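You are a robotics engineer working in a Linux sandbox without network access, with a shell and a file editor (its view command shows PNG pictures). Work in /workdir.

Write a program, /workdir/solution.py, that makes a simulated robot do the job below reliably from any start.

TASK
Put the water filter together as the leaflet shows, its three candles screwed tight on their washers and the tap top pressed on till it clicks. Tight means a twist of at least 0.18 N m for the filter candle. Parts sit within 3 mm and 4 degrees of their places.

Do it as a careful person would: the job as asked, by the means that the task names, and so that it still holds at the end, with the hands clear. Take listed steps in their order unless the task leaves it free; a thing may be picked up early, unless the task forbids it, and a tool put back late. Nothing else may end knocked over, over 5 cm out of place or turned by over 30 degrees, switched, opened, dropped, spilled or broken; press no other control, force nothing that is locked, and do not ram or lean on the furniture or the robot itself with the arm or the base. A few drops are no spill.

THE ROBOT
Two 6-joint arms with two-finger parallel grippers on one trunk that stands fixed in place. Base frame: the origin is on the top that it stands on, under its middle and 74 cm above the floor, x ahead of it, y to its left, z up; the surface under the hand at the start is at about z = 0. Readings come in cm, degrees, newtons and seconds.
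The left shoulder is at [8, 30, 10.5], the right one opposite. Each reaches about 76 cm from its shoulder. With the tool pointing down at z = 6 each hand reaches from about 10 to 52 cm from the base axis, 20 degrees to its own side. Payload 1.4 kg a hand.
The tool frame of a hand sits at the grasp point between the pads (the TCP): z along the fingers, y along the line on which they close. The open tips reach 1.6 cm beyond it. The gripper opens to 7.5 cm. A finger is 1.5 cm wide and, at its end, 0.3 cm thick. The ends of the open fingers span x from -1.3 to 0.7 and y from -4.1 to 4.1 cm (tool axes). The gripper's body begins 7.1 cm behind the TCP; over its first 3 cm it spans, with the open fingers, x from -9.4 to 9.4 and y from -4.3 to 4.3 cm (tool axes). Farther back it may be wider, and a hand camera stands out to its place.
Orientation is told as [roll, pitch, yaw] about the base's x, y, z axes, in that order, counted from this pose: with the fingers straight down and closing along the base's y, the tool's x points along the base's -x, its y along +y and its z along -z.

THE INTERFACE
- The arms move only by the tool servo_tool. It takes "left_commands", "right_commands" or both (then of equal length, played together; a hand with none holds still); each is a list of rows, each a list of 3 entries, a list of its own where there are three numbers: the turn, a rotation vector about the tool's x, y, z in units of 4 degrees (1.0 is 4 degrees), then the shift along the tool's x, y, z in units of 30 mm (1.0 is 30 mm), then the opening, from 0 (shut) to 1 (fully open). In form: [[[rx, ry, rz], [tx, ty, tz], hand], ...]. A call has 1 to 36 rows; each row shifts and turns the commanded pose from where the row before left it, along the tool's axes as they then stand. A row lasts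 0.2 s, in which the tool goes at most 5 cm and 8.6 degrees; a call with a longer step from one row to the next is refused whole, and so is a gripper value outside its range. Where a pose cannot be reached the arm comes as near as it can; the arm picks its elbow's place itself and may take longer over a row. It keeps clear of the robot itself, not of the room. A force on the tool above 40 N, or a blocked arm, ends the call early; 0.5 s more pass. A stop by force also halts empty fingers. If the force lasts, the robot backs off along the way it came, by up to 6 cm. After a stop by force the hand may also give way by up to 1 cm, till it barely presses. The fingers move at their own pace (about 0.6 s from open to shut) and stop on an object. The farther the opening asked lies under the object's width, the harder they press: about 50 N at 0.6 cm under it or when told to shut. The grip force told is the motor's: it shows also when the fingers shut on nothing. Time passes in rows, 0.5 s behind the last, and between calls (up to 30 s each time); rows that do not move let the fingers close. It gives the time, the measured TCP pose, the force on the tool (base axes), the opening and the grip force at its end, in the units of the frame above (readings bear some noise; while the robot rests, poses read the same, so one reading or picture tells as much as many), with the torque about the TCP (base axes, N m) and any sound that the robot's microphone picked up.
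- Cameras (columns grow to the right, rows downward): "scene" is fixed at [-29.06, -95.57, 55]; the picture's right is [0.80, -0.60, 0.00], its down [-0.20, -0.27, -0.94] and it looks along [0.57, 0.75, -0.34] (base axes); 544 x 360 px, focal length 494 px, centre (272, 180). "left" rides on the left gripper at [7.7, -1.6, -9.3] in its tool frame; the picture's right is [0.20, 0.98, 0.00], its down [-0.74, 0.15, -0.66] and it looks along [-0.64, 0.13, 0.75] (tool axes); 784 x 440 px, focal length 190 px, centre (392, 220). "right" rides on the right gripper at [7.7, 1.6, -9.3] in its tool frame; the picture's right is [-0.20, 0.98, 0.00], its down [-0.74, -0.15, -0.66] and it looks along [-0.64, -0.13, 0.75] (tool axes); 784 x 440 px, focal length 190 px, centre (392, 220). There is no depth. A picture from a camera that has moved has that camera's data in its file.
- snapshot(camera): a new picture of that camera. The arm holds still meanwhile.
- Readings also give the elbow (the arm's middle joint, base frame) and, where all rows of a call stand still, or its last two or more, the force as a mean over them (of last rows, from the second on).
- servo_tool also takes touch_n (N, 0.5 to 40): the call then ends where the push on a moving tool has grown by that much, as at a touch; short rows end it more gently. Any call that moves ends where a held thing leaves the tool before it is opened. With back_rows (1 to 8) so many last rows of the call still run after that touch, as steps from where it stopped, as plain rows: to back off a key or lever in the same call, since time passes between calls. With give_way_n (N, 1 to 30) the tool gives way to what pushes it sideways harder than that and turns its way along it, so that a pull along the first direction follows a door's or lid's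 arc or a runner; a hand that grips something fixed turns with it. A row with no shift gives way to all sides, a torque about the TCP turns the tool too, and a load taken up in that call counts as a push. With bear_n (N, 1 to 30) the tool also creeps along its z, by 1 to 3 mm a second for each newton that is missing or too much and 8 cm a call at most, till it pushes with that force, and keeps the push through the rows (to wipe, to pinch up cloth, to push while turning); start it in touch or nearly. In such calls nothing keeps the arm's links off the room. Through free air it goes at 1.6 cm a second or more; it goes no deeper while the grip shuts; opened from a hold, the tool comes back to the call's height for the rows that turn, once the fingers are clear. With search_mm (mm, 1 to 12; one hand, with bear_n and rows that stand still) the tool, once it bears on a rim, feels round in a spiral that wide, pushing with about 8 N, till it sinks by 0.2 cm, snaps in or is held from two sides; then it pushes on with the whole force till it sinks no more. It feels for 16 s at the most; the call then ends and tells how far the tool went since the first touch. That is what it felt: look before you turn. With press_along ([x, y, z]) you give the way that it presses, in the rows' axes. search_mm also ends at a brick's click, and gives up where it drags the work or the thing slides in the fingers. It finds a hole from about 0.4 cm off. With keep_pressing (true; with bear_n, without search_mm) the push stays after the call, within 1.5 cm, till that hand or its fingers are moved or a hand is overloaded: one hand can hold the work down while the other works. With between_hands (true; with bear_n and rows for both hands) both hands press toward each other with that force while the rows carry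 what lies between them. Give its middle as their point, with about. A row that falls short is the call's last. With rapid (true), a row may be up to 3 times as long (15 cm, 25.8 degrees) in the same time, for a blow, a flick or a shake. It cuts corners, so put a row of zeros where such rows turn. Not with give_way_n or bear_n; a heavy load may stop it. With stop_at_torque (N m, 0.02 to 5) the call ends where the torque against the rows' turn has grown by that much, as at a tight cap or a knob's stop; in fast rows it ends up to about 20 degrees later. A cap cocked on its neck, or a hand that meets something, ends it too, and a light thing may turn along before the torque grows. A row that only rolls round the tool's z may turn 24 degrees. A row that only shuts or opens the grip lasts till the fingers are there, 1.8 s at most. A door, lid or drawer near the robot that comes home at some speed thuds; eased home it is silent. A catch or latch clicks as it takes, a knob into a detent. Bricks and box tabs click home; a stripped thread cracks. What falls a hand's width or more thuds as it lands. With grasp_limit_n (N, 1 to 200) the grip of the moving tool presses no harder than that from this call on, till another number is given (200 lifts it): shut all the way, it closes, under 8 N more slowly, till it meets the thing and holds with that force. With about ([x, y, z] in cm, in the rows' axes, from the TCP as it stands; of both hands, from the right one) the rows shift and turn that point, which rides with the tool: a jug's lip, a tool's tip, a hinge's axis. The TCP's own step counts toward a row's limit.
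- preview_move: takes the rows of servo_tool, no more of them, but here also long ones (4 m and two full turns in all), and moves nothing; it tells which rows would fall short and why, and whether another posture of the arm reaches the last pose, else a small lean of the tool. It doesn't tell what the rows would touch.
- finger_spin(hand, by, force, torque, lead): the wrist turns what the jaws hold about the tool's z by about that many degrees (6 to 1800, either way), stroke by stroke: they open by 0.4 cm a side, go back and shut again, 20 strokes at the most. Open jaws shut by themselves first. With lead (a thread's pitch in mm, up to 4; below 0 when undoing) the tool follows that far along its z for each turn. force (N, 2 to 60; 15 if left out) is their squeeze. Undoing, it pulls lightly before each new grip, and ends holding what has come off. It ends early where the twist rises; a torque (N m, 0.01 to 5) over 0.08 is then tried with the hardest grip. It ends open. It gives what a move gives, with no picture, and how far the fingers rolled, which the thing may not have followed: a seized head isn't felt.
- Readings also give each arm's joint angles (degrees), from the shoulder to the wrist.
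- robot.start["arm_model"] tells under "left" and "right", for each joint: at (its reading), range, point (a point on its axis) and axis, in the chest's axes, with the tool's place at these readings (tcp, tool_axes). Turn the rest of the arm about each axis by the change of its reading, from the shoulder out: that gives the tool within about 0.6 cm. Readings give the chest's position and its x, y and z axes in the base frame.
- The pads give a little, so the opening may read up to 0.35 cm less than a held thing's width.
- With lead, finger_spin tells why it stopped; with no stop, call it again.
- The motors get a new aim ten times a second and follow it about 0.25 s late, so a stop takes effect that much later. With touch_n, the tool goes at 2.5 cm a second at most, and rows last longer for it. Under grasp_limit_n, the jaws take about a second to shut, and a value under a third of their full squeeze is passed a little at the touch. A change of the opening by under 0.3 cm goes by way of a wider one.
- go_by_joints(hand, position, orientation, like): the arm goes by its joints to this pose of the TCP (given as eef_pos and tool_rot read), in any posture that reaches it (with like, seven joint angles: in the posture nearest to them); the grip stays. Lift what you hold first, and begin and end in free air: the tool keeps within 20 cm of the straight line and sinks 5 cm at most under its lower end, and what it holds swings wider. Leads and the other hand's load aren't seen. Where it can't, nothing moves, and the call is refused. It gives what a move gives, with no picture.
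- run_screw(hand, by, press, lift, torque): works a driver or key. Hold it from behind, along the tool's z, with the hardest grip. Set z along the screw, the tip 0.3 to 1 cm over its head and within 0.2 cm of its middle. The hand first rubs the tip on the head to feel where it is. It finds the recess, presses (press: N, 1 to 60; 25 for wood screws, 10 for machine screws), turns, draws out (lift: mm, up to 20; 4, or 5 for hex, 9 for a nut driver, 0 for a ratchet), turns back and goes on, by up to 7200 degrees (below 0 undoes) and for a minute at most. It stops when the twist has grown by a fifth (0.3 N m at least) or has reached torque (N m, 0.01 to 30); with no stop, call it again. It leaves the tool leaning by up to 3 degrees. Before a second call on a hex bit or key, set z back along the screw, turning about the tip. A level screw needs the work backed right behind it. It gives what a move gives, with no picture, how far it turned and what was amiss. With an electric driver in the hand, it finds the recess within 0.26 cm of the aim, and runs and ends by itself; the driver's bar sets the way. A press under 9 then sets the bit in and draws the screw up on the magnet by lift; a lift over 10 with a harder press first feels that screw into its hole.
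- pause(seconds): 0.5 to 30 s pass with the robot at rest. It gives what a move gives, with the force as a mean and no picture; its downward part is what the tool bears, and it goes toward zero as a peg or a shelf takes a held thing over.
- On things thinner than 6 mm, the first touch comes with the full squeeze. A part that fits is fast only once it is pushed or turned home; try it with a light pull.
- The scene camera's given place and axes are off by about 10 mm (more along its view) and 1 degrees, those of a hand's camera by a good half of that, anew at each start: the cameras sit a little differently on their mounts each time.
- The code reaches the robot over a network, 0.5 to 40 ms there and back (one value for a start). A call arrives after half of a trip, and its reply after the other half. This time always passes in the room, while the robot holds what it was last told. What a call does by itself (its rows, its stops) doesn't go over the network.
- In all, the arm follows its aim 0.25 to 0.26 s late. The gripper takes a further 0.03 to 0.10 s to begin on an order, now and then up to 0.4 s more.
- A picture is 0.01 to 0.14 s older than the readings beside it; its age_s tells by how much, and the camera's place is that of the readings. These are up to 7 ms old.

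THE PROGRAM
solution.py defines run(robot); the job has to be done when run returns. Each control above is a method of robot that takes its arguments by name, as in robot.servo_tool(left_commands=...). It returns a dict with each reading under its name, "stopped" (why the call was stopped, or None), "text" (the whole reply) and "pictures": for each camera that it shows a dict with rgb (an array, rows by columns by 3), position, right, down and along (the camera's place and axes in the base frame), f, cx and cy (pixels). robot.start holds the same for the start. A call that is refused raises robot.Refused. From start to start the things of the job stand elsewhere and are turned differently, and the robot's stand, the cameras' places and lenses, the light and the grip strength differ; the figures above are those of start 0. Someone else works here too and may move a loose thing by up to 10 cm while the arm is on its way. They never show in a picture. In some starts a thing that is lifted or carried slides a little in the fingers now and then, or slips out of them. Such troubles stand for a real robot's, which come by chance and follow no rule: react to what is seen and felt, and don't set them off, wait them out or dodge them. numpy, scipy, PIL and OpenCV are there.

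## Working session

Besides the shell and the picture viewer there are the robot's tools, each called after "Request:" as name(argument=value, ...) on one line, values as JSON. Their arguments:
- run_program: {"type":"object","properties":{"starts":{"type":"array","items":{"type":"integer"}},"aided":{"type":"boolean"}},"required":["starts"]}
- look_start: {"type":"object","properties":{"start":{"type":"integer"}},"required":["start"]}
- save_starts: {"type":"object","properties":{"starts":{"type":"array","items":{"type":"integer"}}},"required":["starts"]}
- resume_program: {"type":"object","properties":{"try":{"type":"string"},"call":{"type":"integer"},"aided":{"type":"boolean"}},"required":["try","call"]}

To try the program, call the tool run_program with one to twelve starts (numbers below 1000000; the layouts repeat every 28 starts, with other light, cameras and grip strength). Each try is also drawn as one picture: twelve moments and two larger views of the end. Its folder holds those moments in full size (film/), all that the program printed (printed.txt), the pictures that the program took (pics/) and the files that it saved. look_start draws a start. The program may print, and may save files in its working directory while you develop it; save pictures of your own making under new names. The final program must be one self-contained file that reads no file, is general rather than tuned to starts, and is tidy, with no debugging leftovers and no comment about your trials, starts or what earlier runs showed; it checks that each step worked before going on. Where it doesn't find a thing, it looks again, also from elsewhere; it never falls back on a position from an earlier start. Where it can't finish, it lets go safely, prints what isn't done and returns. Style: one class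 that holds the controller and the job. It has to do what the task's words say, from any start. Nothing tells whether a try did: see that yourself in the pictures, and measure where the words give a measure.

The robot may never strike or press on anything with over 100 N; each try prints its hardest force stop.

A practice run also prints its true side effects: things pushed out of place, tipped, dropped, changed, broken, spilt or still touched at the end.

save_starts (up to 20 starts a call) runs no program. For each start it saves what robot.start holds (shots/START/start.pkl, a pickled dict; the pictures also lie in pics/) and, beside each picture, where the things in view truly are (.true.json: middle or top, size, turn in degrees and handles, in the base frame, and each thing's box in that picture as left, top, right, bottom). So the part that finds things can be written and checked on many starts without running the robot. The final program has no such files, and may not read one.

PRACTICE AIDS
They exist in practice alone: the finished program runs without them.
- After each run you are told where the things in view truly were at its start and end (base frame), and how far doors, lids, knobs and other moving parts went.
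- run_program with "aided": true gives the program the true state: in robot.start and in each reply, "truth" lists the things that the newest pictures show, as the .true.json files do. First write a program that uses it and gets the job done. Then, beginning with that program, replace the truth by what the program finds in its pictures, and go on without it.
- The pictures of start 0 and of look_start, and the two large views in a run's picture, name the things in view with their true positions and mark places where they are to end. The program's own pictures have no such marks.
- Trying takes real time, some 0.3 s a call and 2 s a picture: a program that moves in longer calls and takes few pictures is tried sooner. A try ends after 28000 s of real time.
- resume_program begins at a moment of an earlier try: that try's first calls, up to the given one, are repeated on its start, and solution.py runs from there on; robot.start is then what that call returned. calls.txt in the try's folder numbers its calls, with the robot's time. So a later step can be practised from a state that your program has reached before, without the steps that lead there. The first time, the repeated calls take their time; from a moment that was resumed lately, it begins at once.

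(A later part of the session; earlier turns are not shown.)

```bash
cd /workdir; cat src/a_geometry.py src/b_parts.py
```

```text
"""Puts a candle water filter together with two arms, in the order of its leaflet.

The hand cameras match the outlines of the parts. One Kalman filter turns these
matches into the poses of the parts and the errors of the arms and cameras.
Lengths are in cm, poses are 4 x 4 matrices, angles are in degrees unless they
belong to a small motion (a shift and a rotation vector in radians).
"""
from types import SimpleNamespace as Record

import cv2
import numpy as np
from numpy.linalg import inv, norm, solve
from scipy.ndimage import distance_transform_edt
from scipy.sparse.csgraph import dijkstra
from scipy.spatial.transform import Rotation

DEG = np.pi / 180


# ---------------------------------------------------------------- geometry

def turn(axis, degrees):
    """Pose(s) turned about x, y or z (axis 0, 1 or 2)."""
    a, i, j = np.radians(degrees), (axis + 1) % 3, (axis + 2) % 3
    T = np.zeros(np.shape(a) + (4, 4)) + np.eye(4)
    T[..., i, i] = T[..., j, j] = np.cos(a)
    T[..., j, i], T[..., i, j] = np.sin(a), -np.sin(a)
    return T


def shift(x, y, z):
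    T = np.zeros(np.broadcast(x, y, z).shape + (4, 4)) + np.eye(4)
    T[..., 0, 3], T[..., 1, 3], T[..., 2, 3] = x, y, z
    return T


def as_pose(motion):
    T = shift(*motion[:3])
    T[:3, :3] = Rotation.from_rotvec(motion[3:]).as_matrix()
    return T


def as_motion(T):
    return np.r_[T[:3, 3], Rotation.from_matrix(T[:3, :3]).as_rotvec()]


def between(start, end, length, degrees):
    """Poses that lead straight from one pose to another, in steps of at most this length and turn."""
    motion = as_motion(inv(start) @ end)
    count = int(max(norm(motion[:3]) / length, norm(motion[3:]) / DEG / degrees)) + 1
    return [start @ as_pose(motion * (k + 1) / count) for k in range(count)]


def adjoint(T):
    """Maps a small motion in the frame T to one in the frame that T is given in."""
    R = T[:3, :3]
    return np.block([[R, np.cross(T[:3, 3], R.T).T], [np.zeros((3, 3)), R]])


def apply(T, points):
    return np.asarray(points) @ T[..., :3, :3].swapaxes(-1, -2) + (T[:3, 3] if T.ndim == 2 else T[..., None, :3, 3])


def unit(v):
    return v / np.maximum(norm(v, axis=-1, keepdims=True), 1e-9)


def heading(v):
    return np.degrees(np.arctan2(v[..., 1], v[..., 0]))


def lean(T):
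    """Angle between a frame's z and the vertical."""
    return np.degrees(np.arccos(np.clip(abs(T[..., 2, 2]), 0, 1)))


def grid(*axes):
    return np.stack(np.meshgrid(*axes, indexing="ij"), -1).reshape(-1, len(axes))


def spread(shifts, degrees):
    """Covariance of a small motion with these deviations."""
    return np.diag(np.r_[np.ones(3) * shifts, np.ones(3) * degrees * DEG] ** 2)


# ---------------------------------------------------------------- the robot

SIDES = {"left": 1, "right": -1}
LINKS = [((0, 0, 0), 2), ((2, 0, 0), 1), ((0, 0, 26.4), 1), ((-6, 0, 24.5), 1), ((0, 0, 7.4), 0), ((0, 0, 0), 2)]
WRIST_TO_TOOL = shift(4.4, 0, 16.63)
JOINT_MIDDLE = np.array([0, 15, 88.5, 0, 0, 0])
JOINT_RANGE = np.array([148, 103, 86.5, 85, 88, 118])
DOWN = np.diag([-1.0, 1, -1, 1])
FULL_GAP = 7.5
PINCH = shift(0.15, 0, 1.15)
PARKED = {"left": np.array([15.0, -30, 80, 78, 0, 0]), "right": np.array([-40.0, -30, 80, 78, 0, 0])}
OTHER = {"left": "right", "right": "left"}
TABLE = grid(np.arange(-10, 85.0), np.arange(-75, 100.0)).reshape(95, 175, 2)


def shoulder(hand):
    return shift(6, 30 * SIDES[hand], 10.5)


def tool_pose(yaw, tilt):
    """Fingers closing level, heading for yaw and tilted that way from straight down."""
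    return turn(2, yaw) @ turn(1, -np.asarray(tilt)) @ DOWN


def link_frames(hand, q):
    """Frames of the six joints and of the tool."""
    T, frames = shoulder(hand), []
    for i, (offset, axis) in enumerate(LINKS):
        T = T @ shift(*offset) @ turn(axis, q[..., i])
        frames.append(T)
    return frames + [T @ WRIST_TO_TOOL]


def joint_angles(hand, T):
    """Elbow-up joint angles for tool pose(s); out of reach, those of the stretched arm."""
    W = inv(shoulder(hand)) @ T @ inv(WRIST_TO_TOOL)
    swing = heading(W[..., :2, 3])
    W = turn(2, -swing) @ W
    pitch = np.arctan2(W[..., 0, 2], W[..., 2, 2]) % (2 * np.pi)
    r, z = W[..., 0, 3] - 2 - 7.4 * np.sin(pitch), W[..., 2, 3] - 7.4 * np.cos(pitch)
    upper, fore = 26.4, np.hypot(6, 24.5)
    bend = np.arccos(np.clip((r * r + z * z - upper ** 2 - fore ** 2) / (2 * upper * fore), -1, 1))
    raised = np.arctan2(r, z) - np.arctan2(fore * np.sin(bend), upper + fore * np.cos(bend))
    elbow = bend + np.arctan2(6, 24.5)
    return np.degrees(np.stack([swing * DEG, raised, elbow, pitch - raised - elbow,
                                -np.arcsin(W[..., 1, 2]), np.arctan2(W[..., 1, 0], W[..., 1, 1])], -1))


def joint_margin(q):
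    """How far an arm is from its joints' ends, from full stretch and from having its wrist over its shoulder."""
    upper, fore, wrist = np.moveaxis(np.cumsum(q[..., 1:4], -1) * DEG, -1, 0)
    radius = 2 + 26.4 * np.sin(upper) + 24.5 * np.sin(fore) - 6 * np.cos(fore) + 7.4 * np.sin(wrist)
    return np.minimum((JOINT_RANGE - abs(q - JOINT_MIDDLE)).min(-1), np.minimum((q[..., 2] - 26) / 3, 2 * radius - 8))


def travel(start, end):
    """The cost of a move from one set of joint angles to another."""
    return norm((end - start) * [1, 1, 0.8, 0.5, 0.4, 0.3], axis=-1) + 12


def joint_twists(frames):
    """Small motion of the world frame for each degree that a joint turns."""
    axes = np.stack([T[..., :3, axis] for T, (_, axis) in zip(frames, LINKS)], -2)
    points = np.stack([T[..., :3, 3] for T in frames[:6]], -2)
    return np.concatenate([np.cross(points, axes), axes], -1) * DEG


def joint_error_terms(hand, q, slack):
    """What a joint's error depends on: offset, two terms of its angle, load, backlash, drift."""
    frames = link_frames(hand, q)
    twists = joint_twists(frames)
    mass_centre = apply(frames[6], [(-4, 0, -13)])
    load = (twists[..., :3] + np.cross(twists[..., 3:], mass_centre))[..., 2] / (15 * DEG)
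    a, one = (q - [0, 0, 95, 55, 0, 0]) * DEG, np.ones_like(q)
    return np.stack([one, np.sin(a), np.cos(a) - 1, load, one * slack, one], -2)


JOINT_DRIFT = np.array([0.07, 0.07, 0.08, 0.12, 0.12, 0.15])
JOINT_ERRORS = np.array([[1.5, 1.5, 1.5, 2, 2, 2], [1.0] * 6, [1.0] * 6, [0.3, 0.3, 0.4, 0.7, 0.7, 0.7],
                         [0.08] * 6, JOINT_DRIFT])


def finger_pieces(gap):
    """Corners of the convex pieces that make up the two fingers, in the tool frame."""
    def section(z, thick):
        inner, back = 0.04 * (1.6 - z) - 0.05, -0.51 - 0.886 * (1.6 - z)
        return [(0.7, inner, z), (0.7, thick, z), (back, inner, z), (back, min(thick, 0.26 + 0.1 * (1.6 - z)), z)]
    tip, knee, root = section(1.6, 0.25), section(-0.7, 0.56), section(-4.9, 2.23)
    return np.array([(np.array(piece) + [0, gap / 2, 0]) * [1, side, 1]
                     for side in (-1, 1) for piece in (tip + knee, knee + root)])


def beads(start, end, count):
    """Spheres (x, y, z, radius) along a line."""
    return np.linspace(start, end, count)


def hand_spheres(hand, gap):
    """Spheres that fill the fingers, the gripper's body and the camera, in the tool frame."""
    finger = np.vstack([beads((0.55, 0.12, 1.45, 0.16), (0.4, 0.33, -0.7, 0.3), 5),
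                        beads((0.1, 0.7, -1.8, 0.6), (-0.4, 1.3, -5.2, 1.1), 4),
                        beads((-0.4, 0.12, 1.45, 0.16), (-5.1, 0.5, -4.0, 0.4), 8),
                        beads((-6.0, 0.8, -5.0, 0.8), (-8.6, 0.8, -6.2, 0.9), 3),
                        beads((-1.2, 0.5, -1.5, 0.5), (-3.2, 1.1, -5.2, 1.1), 3)]) + [0, gap / 2, 0, 0]
    body = np.c_[grid([-7.7, -4.4, -1], [-2.9, 0, 2.9], [-8.3]), np.full(9, 2.0)]
    y = -1.6 * SIDES[hand]
    return np.vstack([finger, finger * [1, -1, 1, 1], body, beads((2, y, -10.5, 0.7), (6.5, y, -10.4, 0.7), 4),
                      [(8.4, y, -10.2, 1.8)], beads((-4.4, 0, -12, 3.3), (-4.4, 0, -17, 3.6), 2)])


# Spheres that fill the arm's links, by the number of the joint that carries them.
LINK_SPHERES = {0: np.array([(0, 0, -6, 6), (1, 0, 0, 5.5)]),
                1: beads((0, 0, 5, 4.5), (0, 0, 26.4, 4.8), 6),
                2: np.vstack([[(-4, 0, 2, 4.5)], beads((-6, 0, 6, 3.2), (-6, 0, 24.5, 3.8), 6)]),
                3: np.array([(-4, 0, 2.5, 3.2), (-7.5, 0, 7.4, 3.5), (-4, 0, 7.4, 3.5)])}
# The room's fixed neighbour of the arms: the camera pole between them.
POLE_SPHERES = beads((0, 0, 2, 4), (-6, 0, 50, 3), 12)
# The room that the robot keeps free over the ends of its arms' foot plates (upright rings, as for the parts).
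FEET = [(6, y, -9, 4.8, 0, 4) for y in (-38, -22, 22, 38)]


# ---------------------------------------------------------------- the parts

WOOD, WALL, WHITE, BLUE, RED, BLACK, GREY, CREAM, SHADE, VAGUE, CLEAR = range(11)
COLOURS = np.array([(130, 108, 86), (125, 126, 118), (185, 183, 177), (50, 85, 150), (170, 40, 35), (35, 35, 37),
                    (85, 85, 88), (175, 165, 143), (105, 105, 103), [np.nan] * 3, (24, 62, 165)])
TRANSMISSION = np.array([0.66, 0.79, 0.88])


def lathe(profile, at=(0, 0, 0), axis=(0, 0, 1)):
    """Cone bands (origin, axis, r0, z0, r1, z1, colour) through points (r, z[, colour from here on])."""
    bands, colour = [], None
    for a, b in zip(profile, profile[1:]):
        colour = a[2] if len(a) > 2 else colour
        bands.append([*at, *axis, *a[:2], *b[:2], colour])
    return np.array(bands, float)


def three(radius):
    return [turn(2, a)[:3, 0] * radius for a in (0, 120, 240)]


TAP, PINS, STUDS = (-12.23, 0, 0), three(9.31), three(-4.2)
SHAPES = {
    "base": np.vstack([
        lathe([(0, 0, WHITE), (8.55, 0), (7.96, 4.95), (0, 4.95)]),
        lathe([(7.96, 4.95, CLEAR), (7.96, 15.93)]),
        lathe([(0, 4.13, WHITE), (.48, 4.13), (.66, 5.55), (.91, 5.55), (1.11, 5.85), (1.11, 6.77), (1.36, 6.77),
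               (1.36, 7.07), (1.11, 7.07), (1.11, 7.97), (1.01, 8.07), (.73, 8.07, SHADE), (.68, 6.3), (0, 6.3)], TAP),
        lathe([(1.26, 8, WHITE), (1.26, 8.3), (.64, 8.3), (.64, 11.1)], (0, 0, 6.1), (-1, 0, 0)),
        *[lathe([(.28, 15.94, BLUE), (.28, 17.1), (.1, 17.35), (0, 17.35)], p) for p in PINS],
        *[lathe([(0, 15.2, VAGUE), (1.45, 15.2), (1.45, 15.94), (.8, 15.94, WHITE), (0, 15.94)], p * .98) for p in PINS]]),
    "deck": np.vstack([
        lathe([(0, 0, WHITE), (7.6, 0), (7.6, .65), (8.39, .65), (8.39, 2.07), (8.14, 2.07), (8.14, 1.1),
               (.69, 1.1), (.69, 4.04), (.59, 4.14), (0, 4.14)]),
        *[lathe([(.81, 1.1, GREY), (.81, 2.58), (.59, 2.83), (0, 2.83)], p) for p in STUDS],
        *[lathe([(.4, .76, WHITE), (.85, .76), (.85, 1.14), (.4, 1.14), (.4, .76)], p) for p in PINS]]),
    "lid": lathe([(3.62, .6, BLUE), (7.5, .6), (7.5, 0), (7.6, 0), (7.6, .6), (8.16, .6), (8.16, .89), (4, 1.3),
                  (4, 2.57), (3.62, 2.57), (3.62, .6)]),
    "cap": lathe([(0, 0, BLUE), (2.8, 0), (2.8, .7), (4.09, .7), (4.09, .9), (1.06, 1.1), (1.06, 2.73),
                  (.91, 2.88), (0, 2.88)]),
    "candle": lathe([(0, 0, BLUE), (2.26, 0), (2.36, .1), (2.36, 1.17, CREAM), (2.29, 1.22), (2.29, 6.14),
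                     (1.99, 6.75), (1.37, 6.75, BLUE), (1.37, 8.14), (1.17, 8.34), (0, 8.34)]),
    "strainer": lathe([(0, 0, WHITE), (3.3, 0), (3.3, 1.73), (3.99, 1.73), (3.99, 2.72), (3.15, 2.72, SHADE),
                       (3.15, .46), (0, .46)]),
    "tap top": lathe([(0, 0, BLUE), (1.44, 0), (1.49, .05), (1.49, 2.46), (1.34, 2.61), (.75, 2.61), (.75, 3),
                      (.6, 3.15), (0, 3.15)]),
    "washer": lathe([(.89, 0, BLACK), (1.8, 0), (1.8, .7), (.89, .7), (.89, 0)]),
    "seal": lathe([(0, 0, RED), (.49, 0), (.64, .15), (.64, 2.51), (0, 2.51)]),
    "tank": lathe([(7.89, 0, CLEAR), (7.89, 11.15)]),
}
COUNTS = {kind: 3 if kind in ("washer", "candle") else 1 for kind in SHAPES}
# The angle after which a part looks the same again, for those that are not simply round.
PERIODS = {"base": 360, "deck": 120}
# A part shows from above as a ring: colour, height, inner and outer radius.
MARKS = {"base": ("pale", 4.95, 0, 8), "deck": ("white", 1.6, 0, 8.4), "lid": ("blue", 1.1, 3.6, 8.2),
         "cap": ("blue", 1, 0, 4.1), "candle": ("blue", 7.6, 0, 1.5), "strainer": ("white", 2.2, 2.5, 4),
         "tap top": ("blue", 1.5, 0, 1.7), "washer": ("black", .4, .8, 1.8), "seal": ("red", 1.25, 0, .8),
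         "tank": ("tinted", 5.6, 0, 8)}
# The parts that may come to lie on their sides, and how they show then.
FALLEN_MARKS = {"seal": ("red", .9, 0, 1), "tap top": ("blue", 1.5, 0, 1.8), "candle": ("cream", 3, 0, 2.8)}
# What the hand must keep clear of, as upright rings: x, y, inner and outer radius, bottom, top.
SOLIDS = {kind: np.array(rings, float) for kind, rings in {
    "base": [(0, 0, -9, 8.5, 0, 5), (0, 0, 7.8, 8.1, 5, 16), (-12.23, 0, -9, 1.3, 4.1, 8.1),
             (-9.5, 0, -9, 1.3, 4.9, 7.3), *[(x, y, -9, 1, 15.2, 17.5) for x, y, _ in PINS]],
    "deck": [(0, 0, -9, 8.4, 0, 1.1), (0, 0, 8.1, 8.4, 1.1, 2.1), (0, 0, -9, .7, 1.1, 4.2),
             *[(x, y, -9, .8, 1.1, 2.85) for x, y, _ in STUDS], *[(x, y, -9, .9, .7, 1.2) for x, y, _ in PINS]],
    "lid": [(0, 0, 3.6, 8.2, 0, 1.2), (0, 0, 3.6, 4, 1.2, 2.7)],
    "cap": [(0, 0, -9, 4.1, 0, 1.1), (0, 0, -9, 1.1, 1.1, 3)],
    "candle": [(0, 0, -9, 2.35, 0, 6.75), (0, 0, -9, 1.4, 6.75, 8.4)],
    "strainer": [(0, 0, -9, 3.3, 0, .5), (0, 0, 3.1, 4, .5, 2.8)],
    "tap top": [(0, 0, -9, 1.5, 0, 3.2)],
    "washer": [(0, 0, -9, 1.8, 0, .8)],
    "seal": [(0, 0, -9, .65, 0, 2.5)],
    "tank": [(0, 0, 7.75, 8, 0, 11.2)],
}.items()}


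def bounding_ball(kind):
    rings = SOLIDS[kind]
    half = rings[:, 5].max() / 2
    return np.array([0, 0, half]), np.hypot((norm(rings[:, :2], axis=1) + rings[:, 3]).max(), half) + 0.1


def lies(T):
    return lean(T) > 60


def stands(T):
    return T[2, 2] > 0.5


def squared(T):
    """The pose without its small tilt and its turn about its own axis."""
    return shift(*T[:3, 3]) @ (turn(2, heading(T[:2, 2])) @ turn(1, 90) if lies(T) else turn(1, 180 * (T[2, 2] < 0)))


def middle(kind, T):
    return apply(T, bounding_ball(kind)[0])


def on_table(kind, poses):
    """Poses of a part that is turned like this and touches the table, with its middle over the origin."""
    centre, upward = bounding_ball(kind)[0], abs(poses[:, 2, 2])
    height = centre[2] * upward + SOLIDS[kind][0, 3] * np.sqrt(np.maximum(1 - upward ** 2, 0))
    return shift(0, 0, height) @ shift(*-(poses[:, :3, :3] @ centre + poses[:, :3, 3]).T) @ poses


def rests(kind):
    """The poses in which a part may come to rest: upright, on its head, or lying any way."""
    return on_table(kind, np.array([np.eye(4), turn(1, 180), *turn(2, np.arange(0, 360, 15)) @ turn(1, 90)]))


def on_level(kind, T, shifts, degrees):
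    """Covariance of the pose of a part that slides and turns on what it rests on; on its head it may also lean."""
    A, tilt = adjoint(inv(T) @ shift(*middle(kind, T))), 0.1 if stands(T) or lies(T) else 6
    return A @ spread([shifts, shifts, 0.02], [tilt, tilt, degrees]) @ A.T


def solids(kind, T):
    """The upright rings that a part at this pose fills."""
    rings = SOLIDS[kind]
    if lies(T):
        radius, length = rings[0, 3], rings[:, 5].max()
        return np.array([(x, y, -9, radius, z - radius, z + radius)
                         for x, y, z in apply(T, np.linspace((0, 0, 0.1 * length), (0, 0, 0.85 * length), 3))])
    return np.c_[apply(T, rings[:, :3] * [1, 1, 0])[:, :2], rings[:, 2:4], rings[:, 4:] + T[2, 3] * stands(T)]


def part_spheres(kind):
    """Small spheres on the rims of a part that is carried."""
    circles = [(x, y, outer, z) for x, y, _, outer, bottom, top in SOLIDS[kind] if outer > 0.82 or not x
               for z in np.linspace(bottom, top, 2 + int((top - bottom) / 3))]
    return np.array([(x + (r - 0.1) * np.cos(a), y + (r - 0.1) * np.sin(a), z, 0.1) for x, y, r, z in circles
                     for a in np.linspace(0, 2 * np.pi, 4 + int(3 * r), endpoint=False)])


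def make_hold(radius, low, width, play, skew=0, ahead=0.0):
    """How a part is held: the radius of the pinched wall (0: across its middle), the height of the fingertips, the
    width between them, how much wider they come and go, how askew they may close, and how far past its middle."""
    return Record(radius=radius, low=low, width=width, play=play, skew=skew, ahead=ahead)


HOLDS = {"seal": make_hold(0, 1.6, 1.28, 1.6, skew=20), "tap top": make_hold(0, 1.0, 2.98, 1.6, skew=14),
         "deck": make_hold(0, 2.2, 1.38, 1.8), "washer": make_hold(0, .12, 3.6, 1.5),
         "candle": make_hold(0, 7.0, 2.74, 1.6, skew=6), "tank": make_hold(7.89, 9.3, .3, 2.4, ahead=.4),
         "lid": make_hold(3.81, 1.45, .45, 2.0), "strainer": make_hold(3.57, 1.8, .85, 1.8),
         "cap": make_hold(0, 1.3, 2.12, 1.6)}
# How a part that has fallen over is held in order to be laid down another way.
SIDE_HOLDS = {"seal": make_hold(0, .12, 1.28, 2.0, skew=40), "tap top": make_hold(0, .7, 2.98, 1.8, skew=10),
              "candle": make_hold(0, 1.4, 4.58, 1.8, skew=12)}
# Where each part goes: on which part, at which height, from how far above that it must be led in,
# and how far it may be canted as it is put there, since it then drops flat by itself.
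SEATS = {kind: Record(on=on, height=height, entry=entry, cant=cant) for kind, (on, height, entry, cant) in {
    "seal": ("base", 6.8, 1.3, 0), "tap top": ("base", 7.1, 2.25, 0), "deck": ("base", 15.3, 1.35, 0),
    "washer": ("deck", 1.1, 1.75, 0), "candle": ("deck", 2.5, .35, 0), "tank": ("deck", 1.1, 1.0, 0),
    "lid": ("tank", 10.55, .6, 4), "strainer": ("lid", .96, 1.65, 8), "cap": ("strainer", 2.12, .65, 12)}.items()}
THREAD_END, PITCH = 1.9, 0.2
STEPS = ["seal", "tap top", "deck", *["washer"] * 3, *["candle"] * 3, "tank", "lid", "strainer", "cap"]
TILTS, YAWS = np.arange(-48, 73, 4.0), np.arange(-180, 180, 10.0)


def grip_pose(hold, tilt, side=1, roll=0):
    """The tool in the frame of the part that it holds, heading along that frame's x."""
    a = np.asarray(tilt) * DEG
    pinch = shift(hold.ahead, side * hold.radius, hold.low + 0.55 * abs(np.sin(a)) + 0.45 * np.cos(a))
    return pinch @ turn(0, roll) @ tool_pose(0, tilt) @ inv(PINCH)


def cant_worth(kind, cant):
    """What is left of a grip's ease if the part has to drop flat from this cant."""
    return 1 - SOLIDS[kind][:, 3].max() ** 2 * cant / 500


def make_seat(on, place):
    return Record(on=on, place=place, pose=shift(*place))


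def stances(hold, leaning):
    """The sides and rolls with which a part can be held, the plainest first."""
    rolls = np.array([0, -0.5, 0.5, -1, 1]) * hold.skew if leaning and hold.skew else [0]
    return grid([1, -1] if hold.radius else [1], rolls)
```

```bash
cd /workdir; cat src/c_vision.py src/d_class.py
```

```text
# ---------------------------------------------------------------- pictures of the parts

FAR = 999


def tone(rgb):
    """Brightness and two hues on a log scale, so that the light cancels out of their differences."""
    log = np.log(rgb + 12.0)
    return np.stack([log.mean(-1) * 0.45, log[..., 2] - log[..., 0], (log[..., 0] - log[..., 1]) * 0.6], -1)


def project(view, points):
    return points[..., :2] / np.maximum(points[..., 2:], 1e-3) * view.focal + view.centre


def rays_through(view, camera, pixels):
    return unit(np.c_[(pixels - view.centre) / view.focal, np.ones(len(pixels))]) @ camera[:3, :3].T


def sample(image, pixels, border=cv2.BORDER_REPLICATE):
    pixels = np.clip(pixels, -9, 9999).astype("f4")
    return cv2.remap(image, pixels[..., 0], pixels[..., 1], cv2.INTER_LINEAR, borderMode=border)


def unhidden(view, pixels):
    """Which pixels lie in the picture and off the hand."""
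    return sample(view.free, pixels[None], cv2.BORDER_CONSTANT)[0] > 0.5


def sharpness(way, height):
    """From 0 to 1: how well a camera at this height shows the table that far off."""
    return np.clip((62 - np.hypot(way, height)) / 37, 0, 1) * np.clip(2.7 - way / height, 0, 1)


def band_normals(bands):
    along = unit(bands[:, 8:10] - bands[:, 6:8])
    return along[:, 1], -along[:, 0]


def band_hits(bands, eye, rays):
    """Both distances at which each ray meets each band, or infinity."""
    o = eye - bands[:, :3]
    oz, dz = (o * bands[:, 3:6]).sum(1), rays @ bands[:, 3:6].T
    A, B, C = 1 - dz * dz, rays @ o.T - dz * oz, (o * o).sum(1) - oz * oz
    nr, nz = band_normals(bands)
    e, g = nr * bands[:, 6] + nz * (bands[:, 7] - oz), nz * dz
    square = nr * nr * (B * B - A * C) + A * e * e + 2 * B * e * g + C * g * g
    root = abs(nr) * np.sqrt(np.maximum(square, 0))
    t = (np.array([-root, root]) - (nr * nr * B + e * g)) / (nr * nr * A - g * g + 1e-15)
    dr, dh = np.sqrt(np.maximum(A * t * t + 2 * B * t + C, 0)) - bands[:, 6], oz + t * dz - bands[:, 7]
    along, length = dh * nr - dr * nz, norm(bands[:, 8:10] - bands[:, 6:8], axis=1)
    hit = (square >= 0) & (t > 0) & (along >= 0) & (along <= length) & (abs(dr * nr + dh * nz) < 1e-3)
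    return np.where(hit, t, np.inf)


def render(view, camera, scene, pixels):
    """At each pixel: the colour, the depth, the scene's nearest entry (-1: none) and the clear walls before it."""
    eye, rays = camera[:3, 3], rays_through(view, camera, pixels)
    depth = -eye[2] / np.minimum(rays[:, 2], -1e-3)
    cells = (eye + depth[:, None] * rays)[None, :, 1::-1] - TABLE[0, 0, ::-1]
    arms = sample(view.arms, pixels[None].round())[0]
    paint = np.where((rays[:, 2] < -0.1) & (sample(view.table, cells)[0] > 0.5) & (arms == FAR), WOOD, WALL)
    depth, owner, panes = np.minimum(depth, arms), np.full(len(rays), -1), []
    for number, (kind, T) in enumerate(scene):
        centre, radius = bounding_ball(kind)
        way = apply(T, centre) - eye
        i = np.flatnonzero((way @ way - np.maximum(rays @ way, 0) ** 2) < radius ** 2)
        if not len(i):
            continue
        bands = SHAPES[kind]
        t, clear = band_hits(bands, apply(inv(T), eye), rays[i] @ T[:3, :3]), bands[:, 10] == CLEAR
        if clear.any():
            panes.append((number, i, t[:, :, clear]))
        t = np.where(clear, np.inf, t.min(0))
        nearer = t.min(1) < depth[i]
        i, t = i[nearer], t[nearer]
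        depth[i], paint[i], owner[i] = t.min(1), bands[t.argmin(1), 10], number
    layers = np.zeros(len(rays))
    for number, i, t in panes:
        crossed = (t < depth[i, None]).sum((0, 2))
        layers[i] += crossed
        owner[i[(crossed > 0) & (owner[i] < 0)]] = number
    through = TRANSMISSION ** layers[:, None]
    return through * COLOURS[paint] + (1 - through) * COLOURS[CLEAR], depth, owner, layers


def outline(bands, eye):
    """Points and tangents of the rims and sides that may show as edges from the eye."""
    nr, nz = band_normals(bands)
    joined = np.r_[False, abs(bands[:-1, [0, 1, 2, 8, 9]] - bands[1:, [0, 1, 2, 6, 7]]).sum(1) < 1e-9, False]
    points, tangents = [], []
    for i, band in enumerate(bands):
        origin, axis, (r0, z0, r1, z1) = band[:3], band[3:6], band[6:10]
        ez = (eye - origin) @ axis
        u = eye - origin - ez * axis
        er = norm(u) + 1e-9
        u = u / er
        v = axis[[1, 2, 0]] * u[[2, 0, 1]] - axis[[2, 0, 1]] * u[[1, 2, 0]]
        step, length = 0.02 * np.hypot(er, ez - z0), np.hypot(r1 - r0, z1 - z0)
        cosine = (nr[i] * r0 - nz[i] * (ez - z0)) / (nr[i] * er + 1e-12)
        if length > 0.4 and abs(cosine) < 1 and nr[i] > 0:
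            count = int(min(max(length / step, 2), 14))
            s = (np.arange(count)[:, None] + 0.5) / count
            for side in (-1, 1):
                w = cosine * u + side * np.sqrt(1 - cosine ** 2) * v
                points.append(origin + w * (r0 + s * (r1 - r0)) + axis * (z0 + s * (z1 - z0)))
                tangents.append(np.tile((w * (r1 - r0) + axis * (z1 - z0)) / length, (count, 1)))
        for r, z, shared in [(r0, z0, joined[i])] + [(r1, z1, False)] * (not joined[i + 1]):
            if r < 0.05:
                continue
            count = int(min(max(6.3 * r / step, 12), 64))
            a = (np.arange(count)[:, None] + 0.5) * 2 * np.pi / count
            if shared:
                this, last = (nr[k] * (er * np.cos(a[:, 0]) - r) + nz[k] * (ez - z) > 0 for k in (i, i - 1))
                a = a[(this != last) | (this & (bands[i - 1, 10] != band[10]))]
            points.append(origin + axis * z + r * (np.cos(a) * u + np.sin(a) * v))
            tangents.append(np.cos(a) * v - np.sin(a) * u)
    return np.vstack(points), np.vstack(tangents)


def expected_edges(view, camera, kind, T, others):
    """The part's visible edge points, with their normals and the jumps of tone across them."""
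    eye, M = camera[:3, 3], inv(camera) @ T
    points, tangents = outline(SHAPES[kind], apply(inv(T), eye))
    seen = apply(M, points)
    keep = (seen[:, 2] > 2) & unhidden(view, project(view, seen))
    if keep.sum() < 8:
        return None
    points, seen, pixels = points[keep], seen[keep], project(view, seen[keep])
    normals = unit(project(view, seen + 0.01 * tangents[keep] @ M[:3, :3].T) - pixels) @ [[0, 1], [-1, 0]]
    probes = pixels[:, None] + np.array([-1.5, -0.02, 0.02, 1.5])[:, None] * normals[:, None]
    colour, depth, _, layers = render(view, camera, [(kind, T)] + others, probes.reshape(-1, 2))
    tones = tone(colour).reshape(-1, 4, 3)
    before, size, after = norm(np.diff(tones, axis=1), axis=2).T
    keep = (size > 0.09) & (before + after < 0.4 * size)
    keep &= depth.reshape(-1, 4)[:, 1:3].max(1) > norm(seen, axis=1) - 0.1
    # A clear wall bends the view of what is close behind it.
    keep &= (kind == "tank") | (layers.reshape(-1, 4)[:, 1:3].min(1) == 0) | (norm(seen, axis=1) > 24)
    # Beyond the bare table there may be anything: a window, a leaflet, an arm. The picture tells what.
    beyond = (colour == COLOURS[WALL]).all(1).reshape(-1, 4)[:, 1:3] & (kind != "tank")
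    beside = sample(view.tone, pixels[:, None] + np.array([[-4], [4]]) * normals[:, None])
    beyond &= norm(beside - tones[:, 1:3], axis=2) > 0.1
    jumps = np.diff(np.where(beyond[..., None], beside, tones[:, 1:3]), axis=1)[:, 0]
    keep &= ~beyond.any(1) | (norm(jumps, axis=1) > 0.17)
    return Record(points=points[keep], normals=normals[keep], jumps=jumps[keep]) if keep.sum() >= 8 else None


def pixel_motions(view, M, points):
    """Pixels of points in the frame M, and how they move with a small motion of that frame."""
    seen = apply(M, points)
    slopes = (M[:2, :3] - (seen[:, :2] / seen[:, 2:])[:, :, None] * M[2, :3]) * view.focal / seen[:, 2, None, None]
    return project(view, seen), np.concatenate([slopes, np.cross(points[:, None], slopes)], -1)


def edge_strength(view, pixels, normals, jumps, half=1.2):
    """How much of each expected jump the picture shows at each of that edge's trial pixels."""
    step = sample(view.tone, pixels + half * normals[:, None]) - sample(view.tone, pixels - half * normals[:, None])
    size = norm(jumps, axis=1)[:, None]
    along = (step @ jumps[:, :, None])[..., 0] / size
    return (along - 0.35 * np.sqrt(np.maximum(np.einsum("ijk,ijk->ij", step, step) - along ** 2, 0))) / size


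def edge_offsets(view, pixels, edges, reach):
    """How far along its normal each edge really lies, and whether it was found."""
    trials, normals = np.arange(-reach, reach + 0.1, 0.5), edges.normals[:, None]
    strength = edge_strength(view, pixels[:, None] + trials[:, None] * normals, edges.normals, edges.jumps)
    best = (strength * (1 - 0.4 * (trials / reach) ** 2)).argmax(1)
    found = (strength[np.arange(len(best)), best] > 0.2) & (best > 0) & (best < len(trials) - 1)
    offsets, window = trials[best], np.arange(-2, 2.1, 0.5)
    for _ in range(2):
        line = sample(view.rgb, pixels[:, None] + (offsets[:, None] + window)[..., None] * normals)
        rise = (line[:, -2:] - line[:, :2]).sum(1)
        weights = np.maximum((np.diff(line, axis=1) * rise[:, None]).sum(-1), 0) ** 2 + 1e-6
        offsets = offsets + np.clip(weights @ (window[1:] - 0.25) / weights.sum(1), -0.7, 0.7)
    return offsets, found


def coarse_motion(view, M, edges, prior):
    """The small motion, out of those that the prior allows, that best lays the edges on the picture."""
    few = np.linspace(0, len(edges.points) - 1, min(len(edges.points), 64)).astype(int)
    pixels, motions = pixel_motions(view, M, edges.points[few])
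    normals, root = edges.normals[few], np.linalg.cholesky(prior + 1e-12 * np.eye(6))
    _, sizes, ways = np.linalg.svd((normals[:, None] @ motions)[:, 0] @ root / np.sqrt(len(few)), full_matrices=False)
    step = 1.0
    while np.prod(2 * (3 * sizes // step) + 1) > 5000:
        step *= 1.15
    trials = grid(*[np.arange(-(3 * s // step), 3 * s // step + 1) * step / max(s, 1e-6) for s in sizes])
    trials = trials[norm(trials, axis=1) < 3.5]
    moves = trials @ ways @ root.T
    strength = edge_strength(view, pixels[:, None] + (motions @ moves.T).swapaxes(1, 2), normals,
                             edges.jumps[few], 1.2 * step)
    return moves[(np.clip(strength, -0.1, 0.5).mean(0) - 0.004 * (trials ** 2).sum(1)).argmax()], step


def fit_edges(view, M, edges_at, prior):
    """Fits a model, expected at the pose M in the camera, to the picture.

    Gives its small motion, the information that the picture holds on that (matrix and
    vector), the number of edge points and the share of them that agree, and the same two
    for the marks: those points that show how the model is turned about its z.
    """
    edges = edges_at(np.eye(4))
    if edges is None:
        return None
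    motion, step = coarse_motion(view, M, edges, prior)
    for reach in (1.5 + 1.5 * round(step), 3, 2):
        if reach > 2 and motion.any():
            edges = edges_at(as_pose(motion))
            if edges is None:
                return None
        pixels, motions = pixel_motions(view, M @ as_pose(motion), edges.points)
        rows = (edges.normals[:, None] @ motions)[:, 0]
        offsets, found = edge_offsets(view, pixels, edges, reach)
        wanted, blur = offsets + rows @ motion, np.hypot(0.55, 0.025 * norm(rows[:, :3], axis=1))
        for _ in range(4):
            weights = found / (1 + ((wanted - rows @ motion) * 3 / reach) ** 2) / blur ** 2
            matrix, vector = rows.T @ (rows * weights[:, None]), rows.T @ (weights * wanted)
            motion = prior @ solve(np.eye(6) + matrix @ prior, vector)
    agree = found & (abs(wanted - rows @ motion) < 1.6 * blur)
    marks = abs(rows[:, 5]) > 1.5 * norm(rows[:, :3], axis=1)
    return Record(motion=motion, matrix=matrix, vector=vector, count=len(rows), marks=marks.sum(),
                  misfit=np.where(found, np.minimum(abs(wanted - rows @ motion), 2), 2).mean(),
                  share=agree.sum() / (len(rows) + found.sum()) * 2,
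                  marks_share=agree[marks].sum() / (marks.sum() + found[marks].sum() + 1e-9) * 2)


def best_turn(view, camera, kind, T, others):
    """The turn about its axis with which a part's off-centre features match the picture best."""
    support, fine = {0: 0}, np.arange(-5, 5.0)
    for yaw in range(0, PERIODS[kind], 10):
        M = inv(camera) @ T @ turn(2, yaw)
        edges = expected_edges(view, camera, kind, camera @ M, others)
        if edges:
            rows = (edges.normals[:, None] @ pixel_motions(view, M, edges.points)[1])[:, 0]
            marks = abs(rows[:, 5]) > 1.5 * norm(rows[:, :3], axis=1)
            if marks.any():
                pixels = project(view, apply(M @ turn(2, fine), edges.points[marks])).swapaxes(0, 1)
                strength = edge_strength(view, pixels, edges.normals[marks], edges.jumps[marks], 2)
                support.update(zip(yaw + fine, (np.clip(strength, -0.1, 0.5) - 0.12).sum(0)))
    return max(support, key=support.get)


def finger_edges(view, mount, gap):
    """The dark outline of the fingers, for the camera at this mount."""
    pieces = finger_pieces(gap)
    corners = project(view, apply(inv(mount), pieces)).astype("f4")
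    hulls = [cv2.convexHull(c, returnPoints=False)[:, 0] for c in corners]
    points, normals = [], []
    for piece, corner, hull in zip(pieces, corners, hulls):
        for a, b in zip(hull, np.roll(hull, -1)):
            normal = unit((corner[b] - corner[a])[::-1] * [1, -1])
            normal *= np.sign(normal @ (corner[a] - corner.mean(0)))
            count = int(norm(corner[b] - corner[a]) / 3) + 1
            for point in piece[a] + (np.arange(count)[:, None] + 0.5) / count * (piece[b] - piece[a]):
                outside = project(view, apply(inv(mount), point)) + normal
                if point[2] > -4.3 and outside[1] < view.centre[1] + 56 and all(
                        cv2.pointPolygonTest(c[h], tuple(outside), False) < 0 for c, h in zip(corners, hulls)):
                    points.append(point)
                    normals.append(normal)
    if len(points) < 8:
        return None
    return Record(points=np.array(points), normals=np.array(normals), jumps=np.tile([0.4, 0, 0], (len(points), 1)))


# ---------------------------------------------------------------- the job

class Setback(Exception):
    """A step did not work out; the graver that is, the less often it is tried again."""

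    def __init__(self, message, gravity=1):
        super().__init__(message)
        self.gravity = gravity


STRAY = 13  # How far from where it was a lost part is first looked for.
ARM_ERRORS = 48
STATE_SIZE = 2 * (ARM_ERRORS + 6) + 6 * sum(COUNTS.values())


class FilterAssembly:
    """Estimates the scene, moves the arms and does the steps of the leaflet."""

    def __init__(self, robot):
        self.robot, self.reply, self.heard = robot, robot.start, ""
        self.covariance = np.zeros((STATE_SIZE, STATE_SIZE))
        self.arms, self.parts, self.sightings, self.round = {}, [], [], 0
        for number, hand in enumerate(SIDES):
            at, picture = number * (ARM_ERRORS + 6), robot.start["pictures"][hand]
            read = self.read_pose(hand)
            lens = shift(*picture["position"])
            lens[:3, :3] = Rotation.from_matrix(np.c_[picture["right"], picture["down"], picture["along"]]).as_matrix()
            camera = Record(parent=hand, pose=inv(read) @ lens, at=at + ARM_ERRORS, found=False)
            self.arms[hand] = Record(at=at, errors=np.zeros(ARM_ERRORS), camera=camera, aim=read, trim=np.zeros(6),
                                     q=joint_angles(hand, read), slack=np.zeros(6), gap=FULL_GAP, held=None,
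                                     hold=None, refused=np.zeros((0, 6)), stumbles=[], casts=np.ones((20, 3)))
            self.covariance[at:at + 36, at:at + 36] = np.diag(JOINT_ERRORS.ravel() ** 2)
            for block, prior in ((36, spread(0.4, 0.8)), (42, spread(0.3, 1.5)), (ARM_ERRORS, spread([0.4, 0.4, 0.7], 0.45))):
                self.loosen(Record(at=at + block), prior)
        self.footprints, self.coverage = np.zeros(TABLE.shape[:2], bool), np.zeros(TABLE.shape[:2])
        self.table = (TABLE[..., 0] < 76).astype("f4")
        self.wall, self.clutter, self.room, self.sought, self.stray = None, None, None, [], FAR
        self.rng = np.random.default_rng(0)

    # ------------------------------------------------------------ the estimate

    def read_pose(self, hand):
        roll, pitch, yaw = self.reply[hand + "_tool_rot"]
        return shift(*self.reply[hand + "_eef_pos"]) @ turn(2, yaw) @ turn(1, pitch) @ turn(0, roll) @ DOWN

    def true_frames(self, hand, q, slack=0):
        """Where the joints and the tool really are when the joints read q."""
        errors = self.arms[hand].errors
        foot = shoulder(hand) @ as_pose(errors[36:42]) @ inv(shoulder(hand))
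        frames = link_frames(hand, q + (joint_error_terms(hand, q, slack) * errors[:36].reshape(6, 6)).sum(-2))
        frames[6] = frames[6] @ as_pose(errors[42:])
        return [foot @ T for T in frames]

    def joints_for(self, hand, T):
        """The joint readings at which the tool really is at T."""
        read = T
        for _ in range(2):
            q = joint_angles(hand, read)
            read = link_frames(hand, q)[6] @ inv(self.true_frames(hand, q)[6]) @ T
        return joint_angles(hand, read)

    def locate(self, node):
        """Pose of a hand, camera or part (None: the room), and its small motion by the state's errors."""
        if node is None:
            return np.eye(4), np.zeros((6, STATE_SIZE))
        if not isinstance(node, str):
            T, J = self.locate(node.parent)
            T = T @ node.pose
            J[:, node.at:node.at + 6] += adjoint(T)
            return T, J
        arm, J = self.arms[node], np.zeros((6, STATE_SIZE))
        frames = self.true_frames(node, arm.q, arm.slack)
        by_joints = joint_twists(frames).T[:, None] * joint_error_terms(node, arm.q, arm.slack)
        J[:, arm.at:arm.at + ARM_ERRORS] = np.c_[by_joints.reshape(6, 36), adjoint(shoulder(node)), adjoint(frames[6])]
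        return frames[6], J

    def pose(self, node):
        return self.locate(node)[0]

    def relative(self, node, origin):
        """Like locate, but seen from another node, with the small motion in the node's own frame."""
        (T, J), (T0, J0) = self.locate(node), self.locate(origin)
        return inv(T0) @ T, adjoint(inv(T)) @ (J - J0)

    def learn(self, J, matrix, vector):
        """Kalman update with information on the small motion J @ errors."""
        PJ = self.covariance @ J.T
        gain = PJ @ inv(np.eye(len(J)) + matrix @ J @ PJ)
        step = gain @ vector
        self.covariance -= gain @ matrix @ PJ.T
        self.covariance = (self.covariance + self.covariance.T) / 2
        for arm in self.arms.values():
            arm.errors += step[arm.at:arm.at + ARM_ERRORS]
        for node in self.parts + [arm.camera for arm in self.arms.values()]:
            node.pose = node.pose @ as_pose(step[node.at:node.at + 6])

    def loosen(self, node, covariance):
        self.covariance[node.at:node.at + 6, node.at:node.at + 6] += covariance

    def put(self, part, parent, pose, covariance):
        """Forgets what was known of a part's pose and starts from this one."""
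        part.parent, part.pose, part.missed = parent, pose, 0
        self.covariance[part.at:part.at + 6], self.covariance[:, part.at:part.at + 6] = 0, 0
        self.loosen(part, covariance)

    def attach(self, part, parent):
        """From now on the part moves with this parent."""
        part.pose, J = self.relative(part, parent)
        A = np.eye(STATE_SIZE)
        A[part.at:part.at + 6] = J
        part.parent, self.covariance = parent, A @ self.covariance @ A.T

    def take_reading(self, reply, hand, path):
        """Follows an arm that was led along these joint angles and has come to rest."""
        self.reply, self.heard, arm = reply, self.heard + (reply.get("heard") or ""), self.arms[hand]
        q = joint_angles(hand, self.read_pose(hand))
        if abs(q - arm.q).max() > 0.15 or len(path) > 2:
            for change in np.diff([arm.q, *path[:-2], q], axis=0):
                arm.slack = np.clip(arm.slack + change / 0.3, -1, 1)
            kept, drift = 0.9 * np.exp(-abs(q - arm.q).max() / 25), slice(arm.at + 30, arm.at + 36)
            arm.errors[30:36] *= kept
            self.covariance[drift] *= kept
            self.covariance[:, drift] *= kept
            self.covariance[drift, drift] += (1 - kept ** 2) * np.diag(JOINT_DRIFT ** 2)
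        arm.q = q

    def all_of(self, kind):
        return [part for part in self.parts if part.kind == kind]
```

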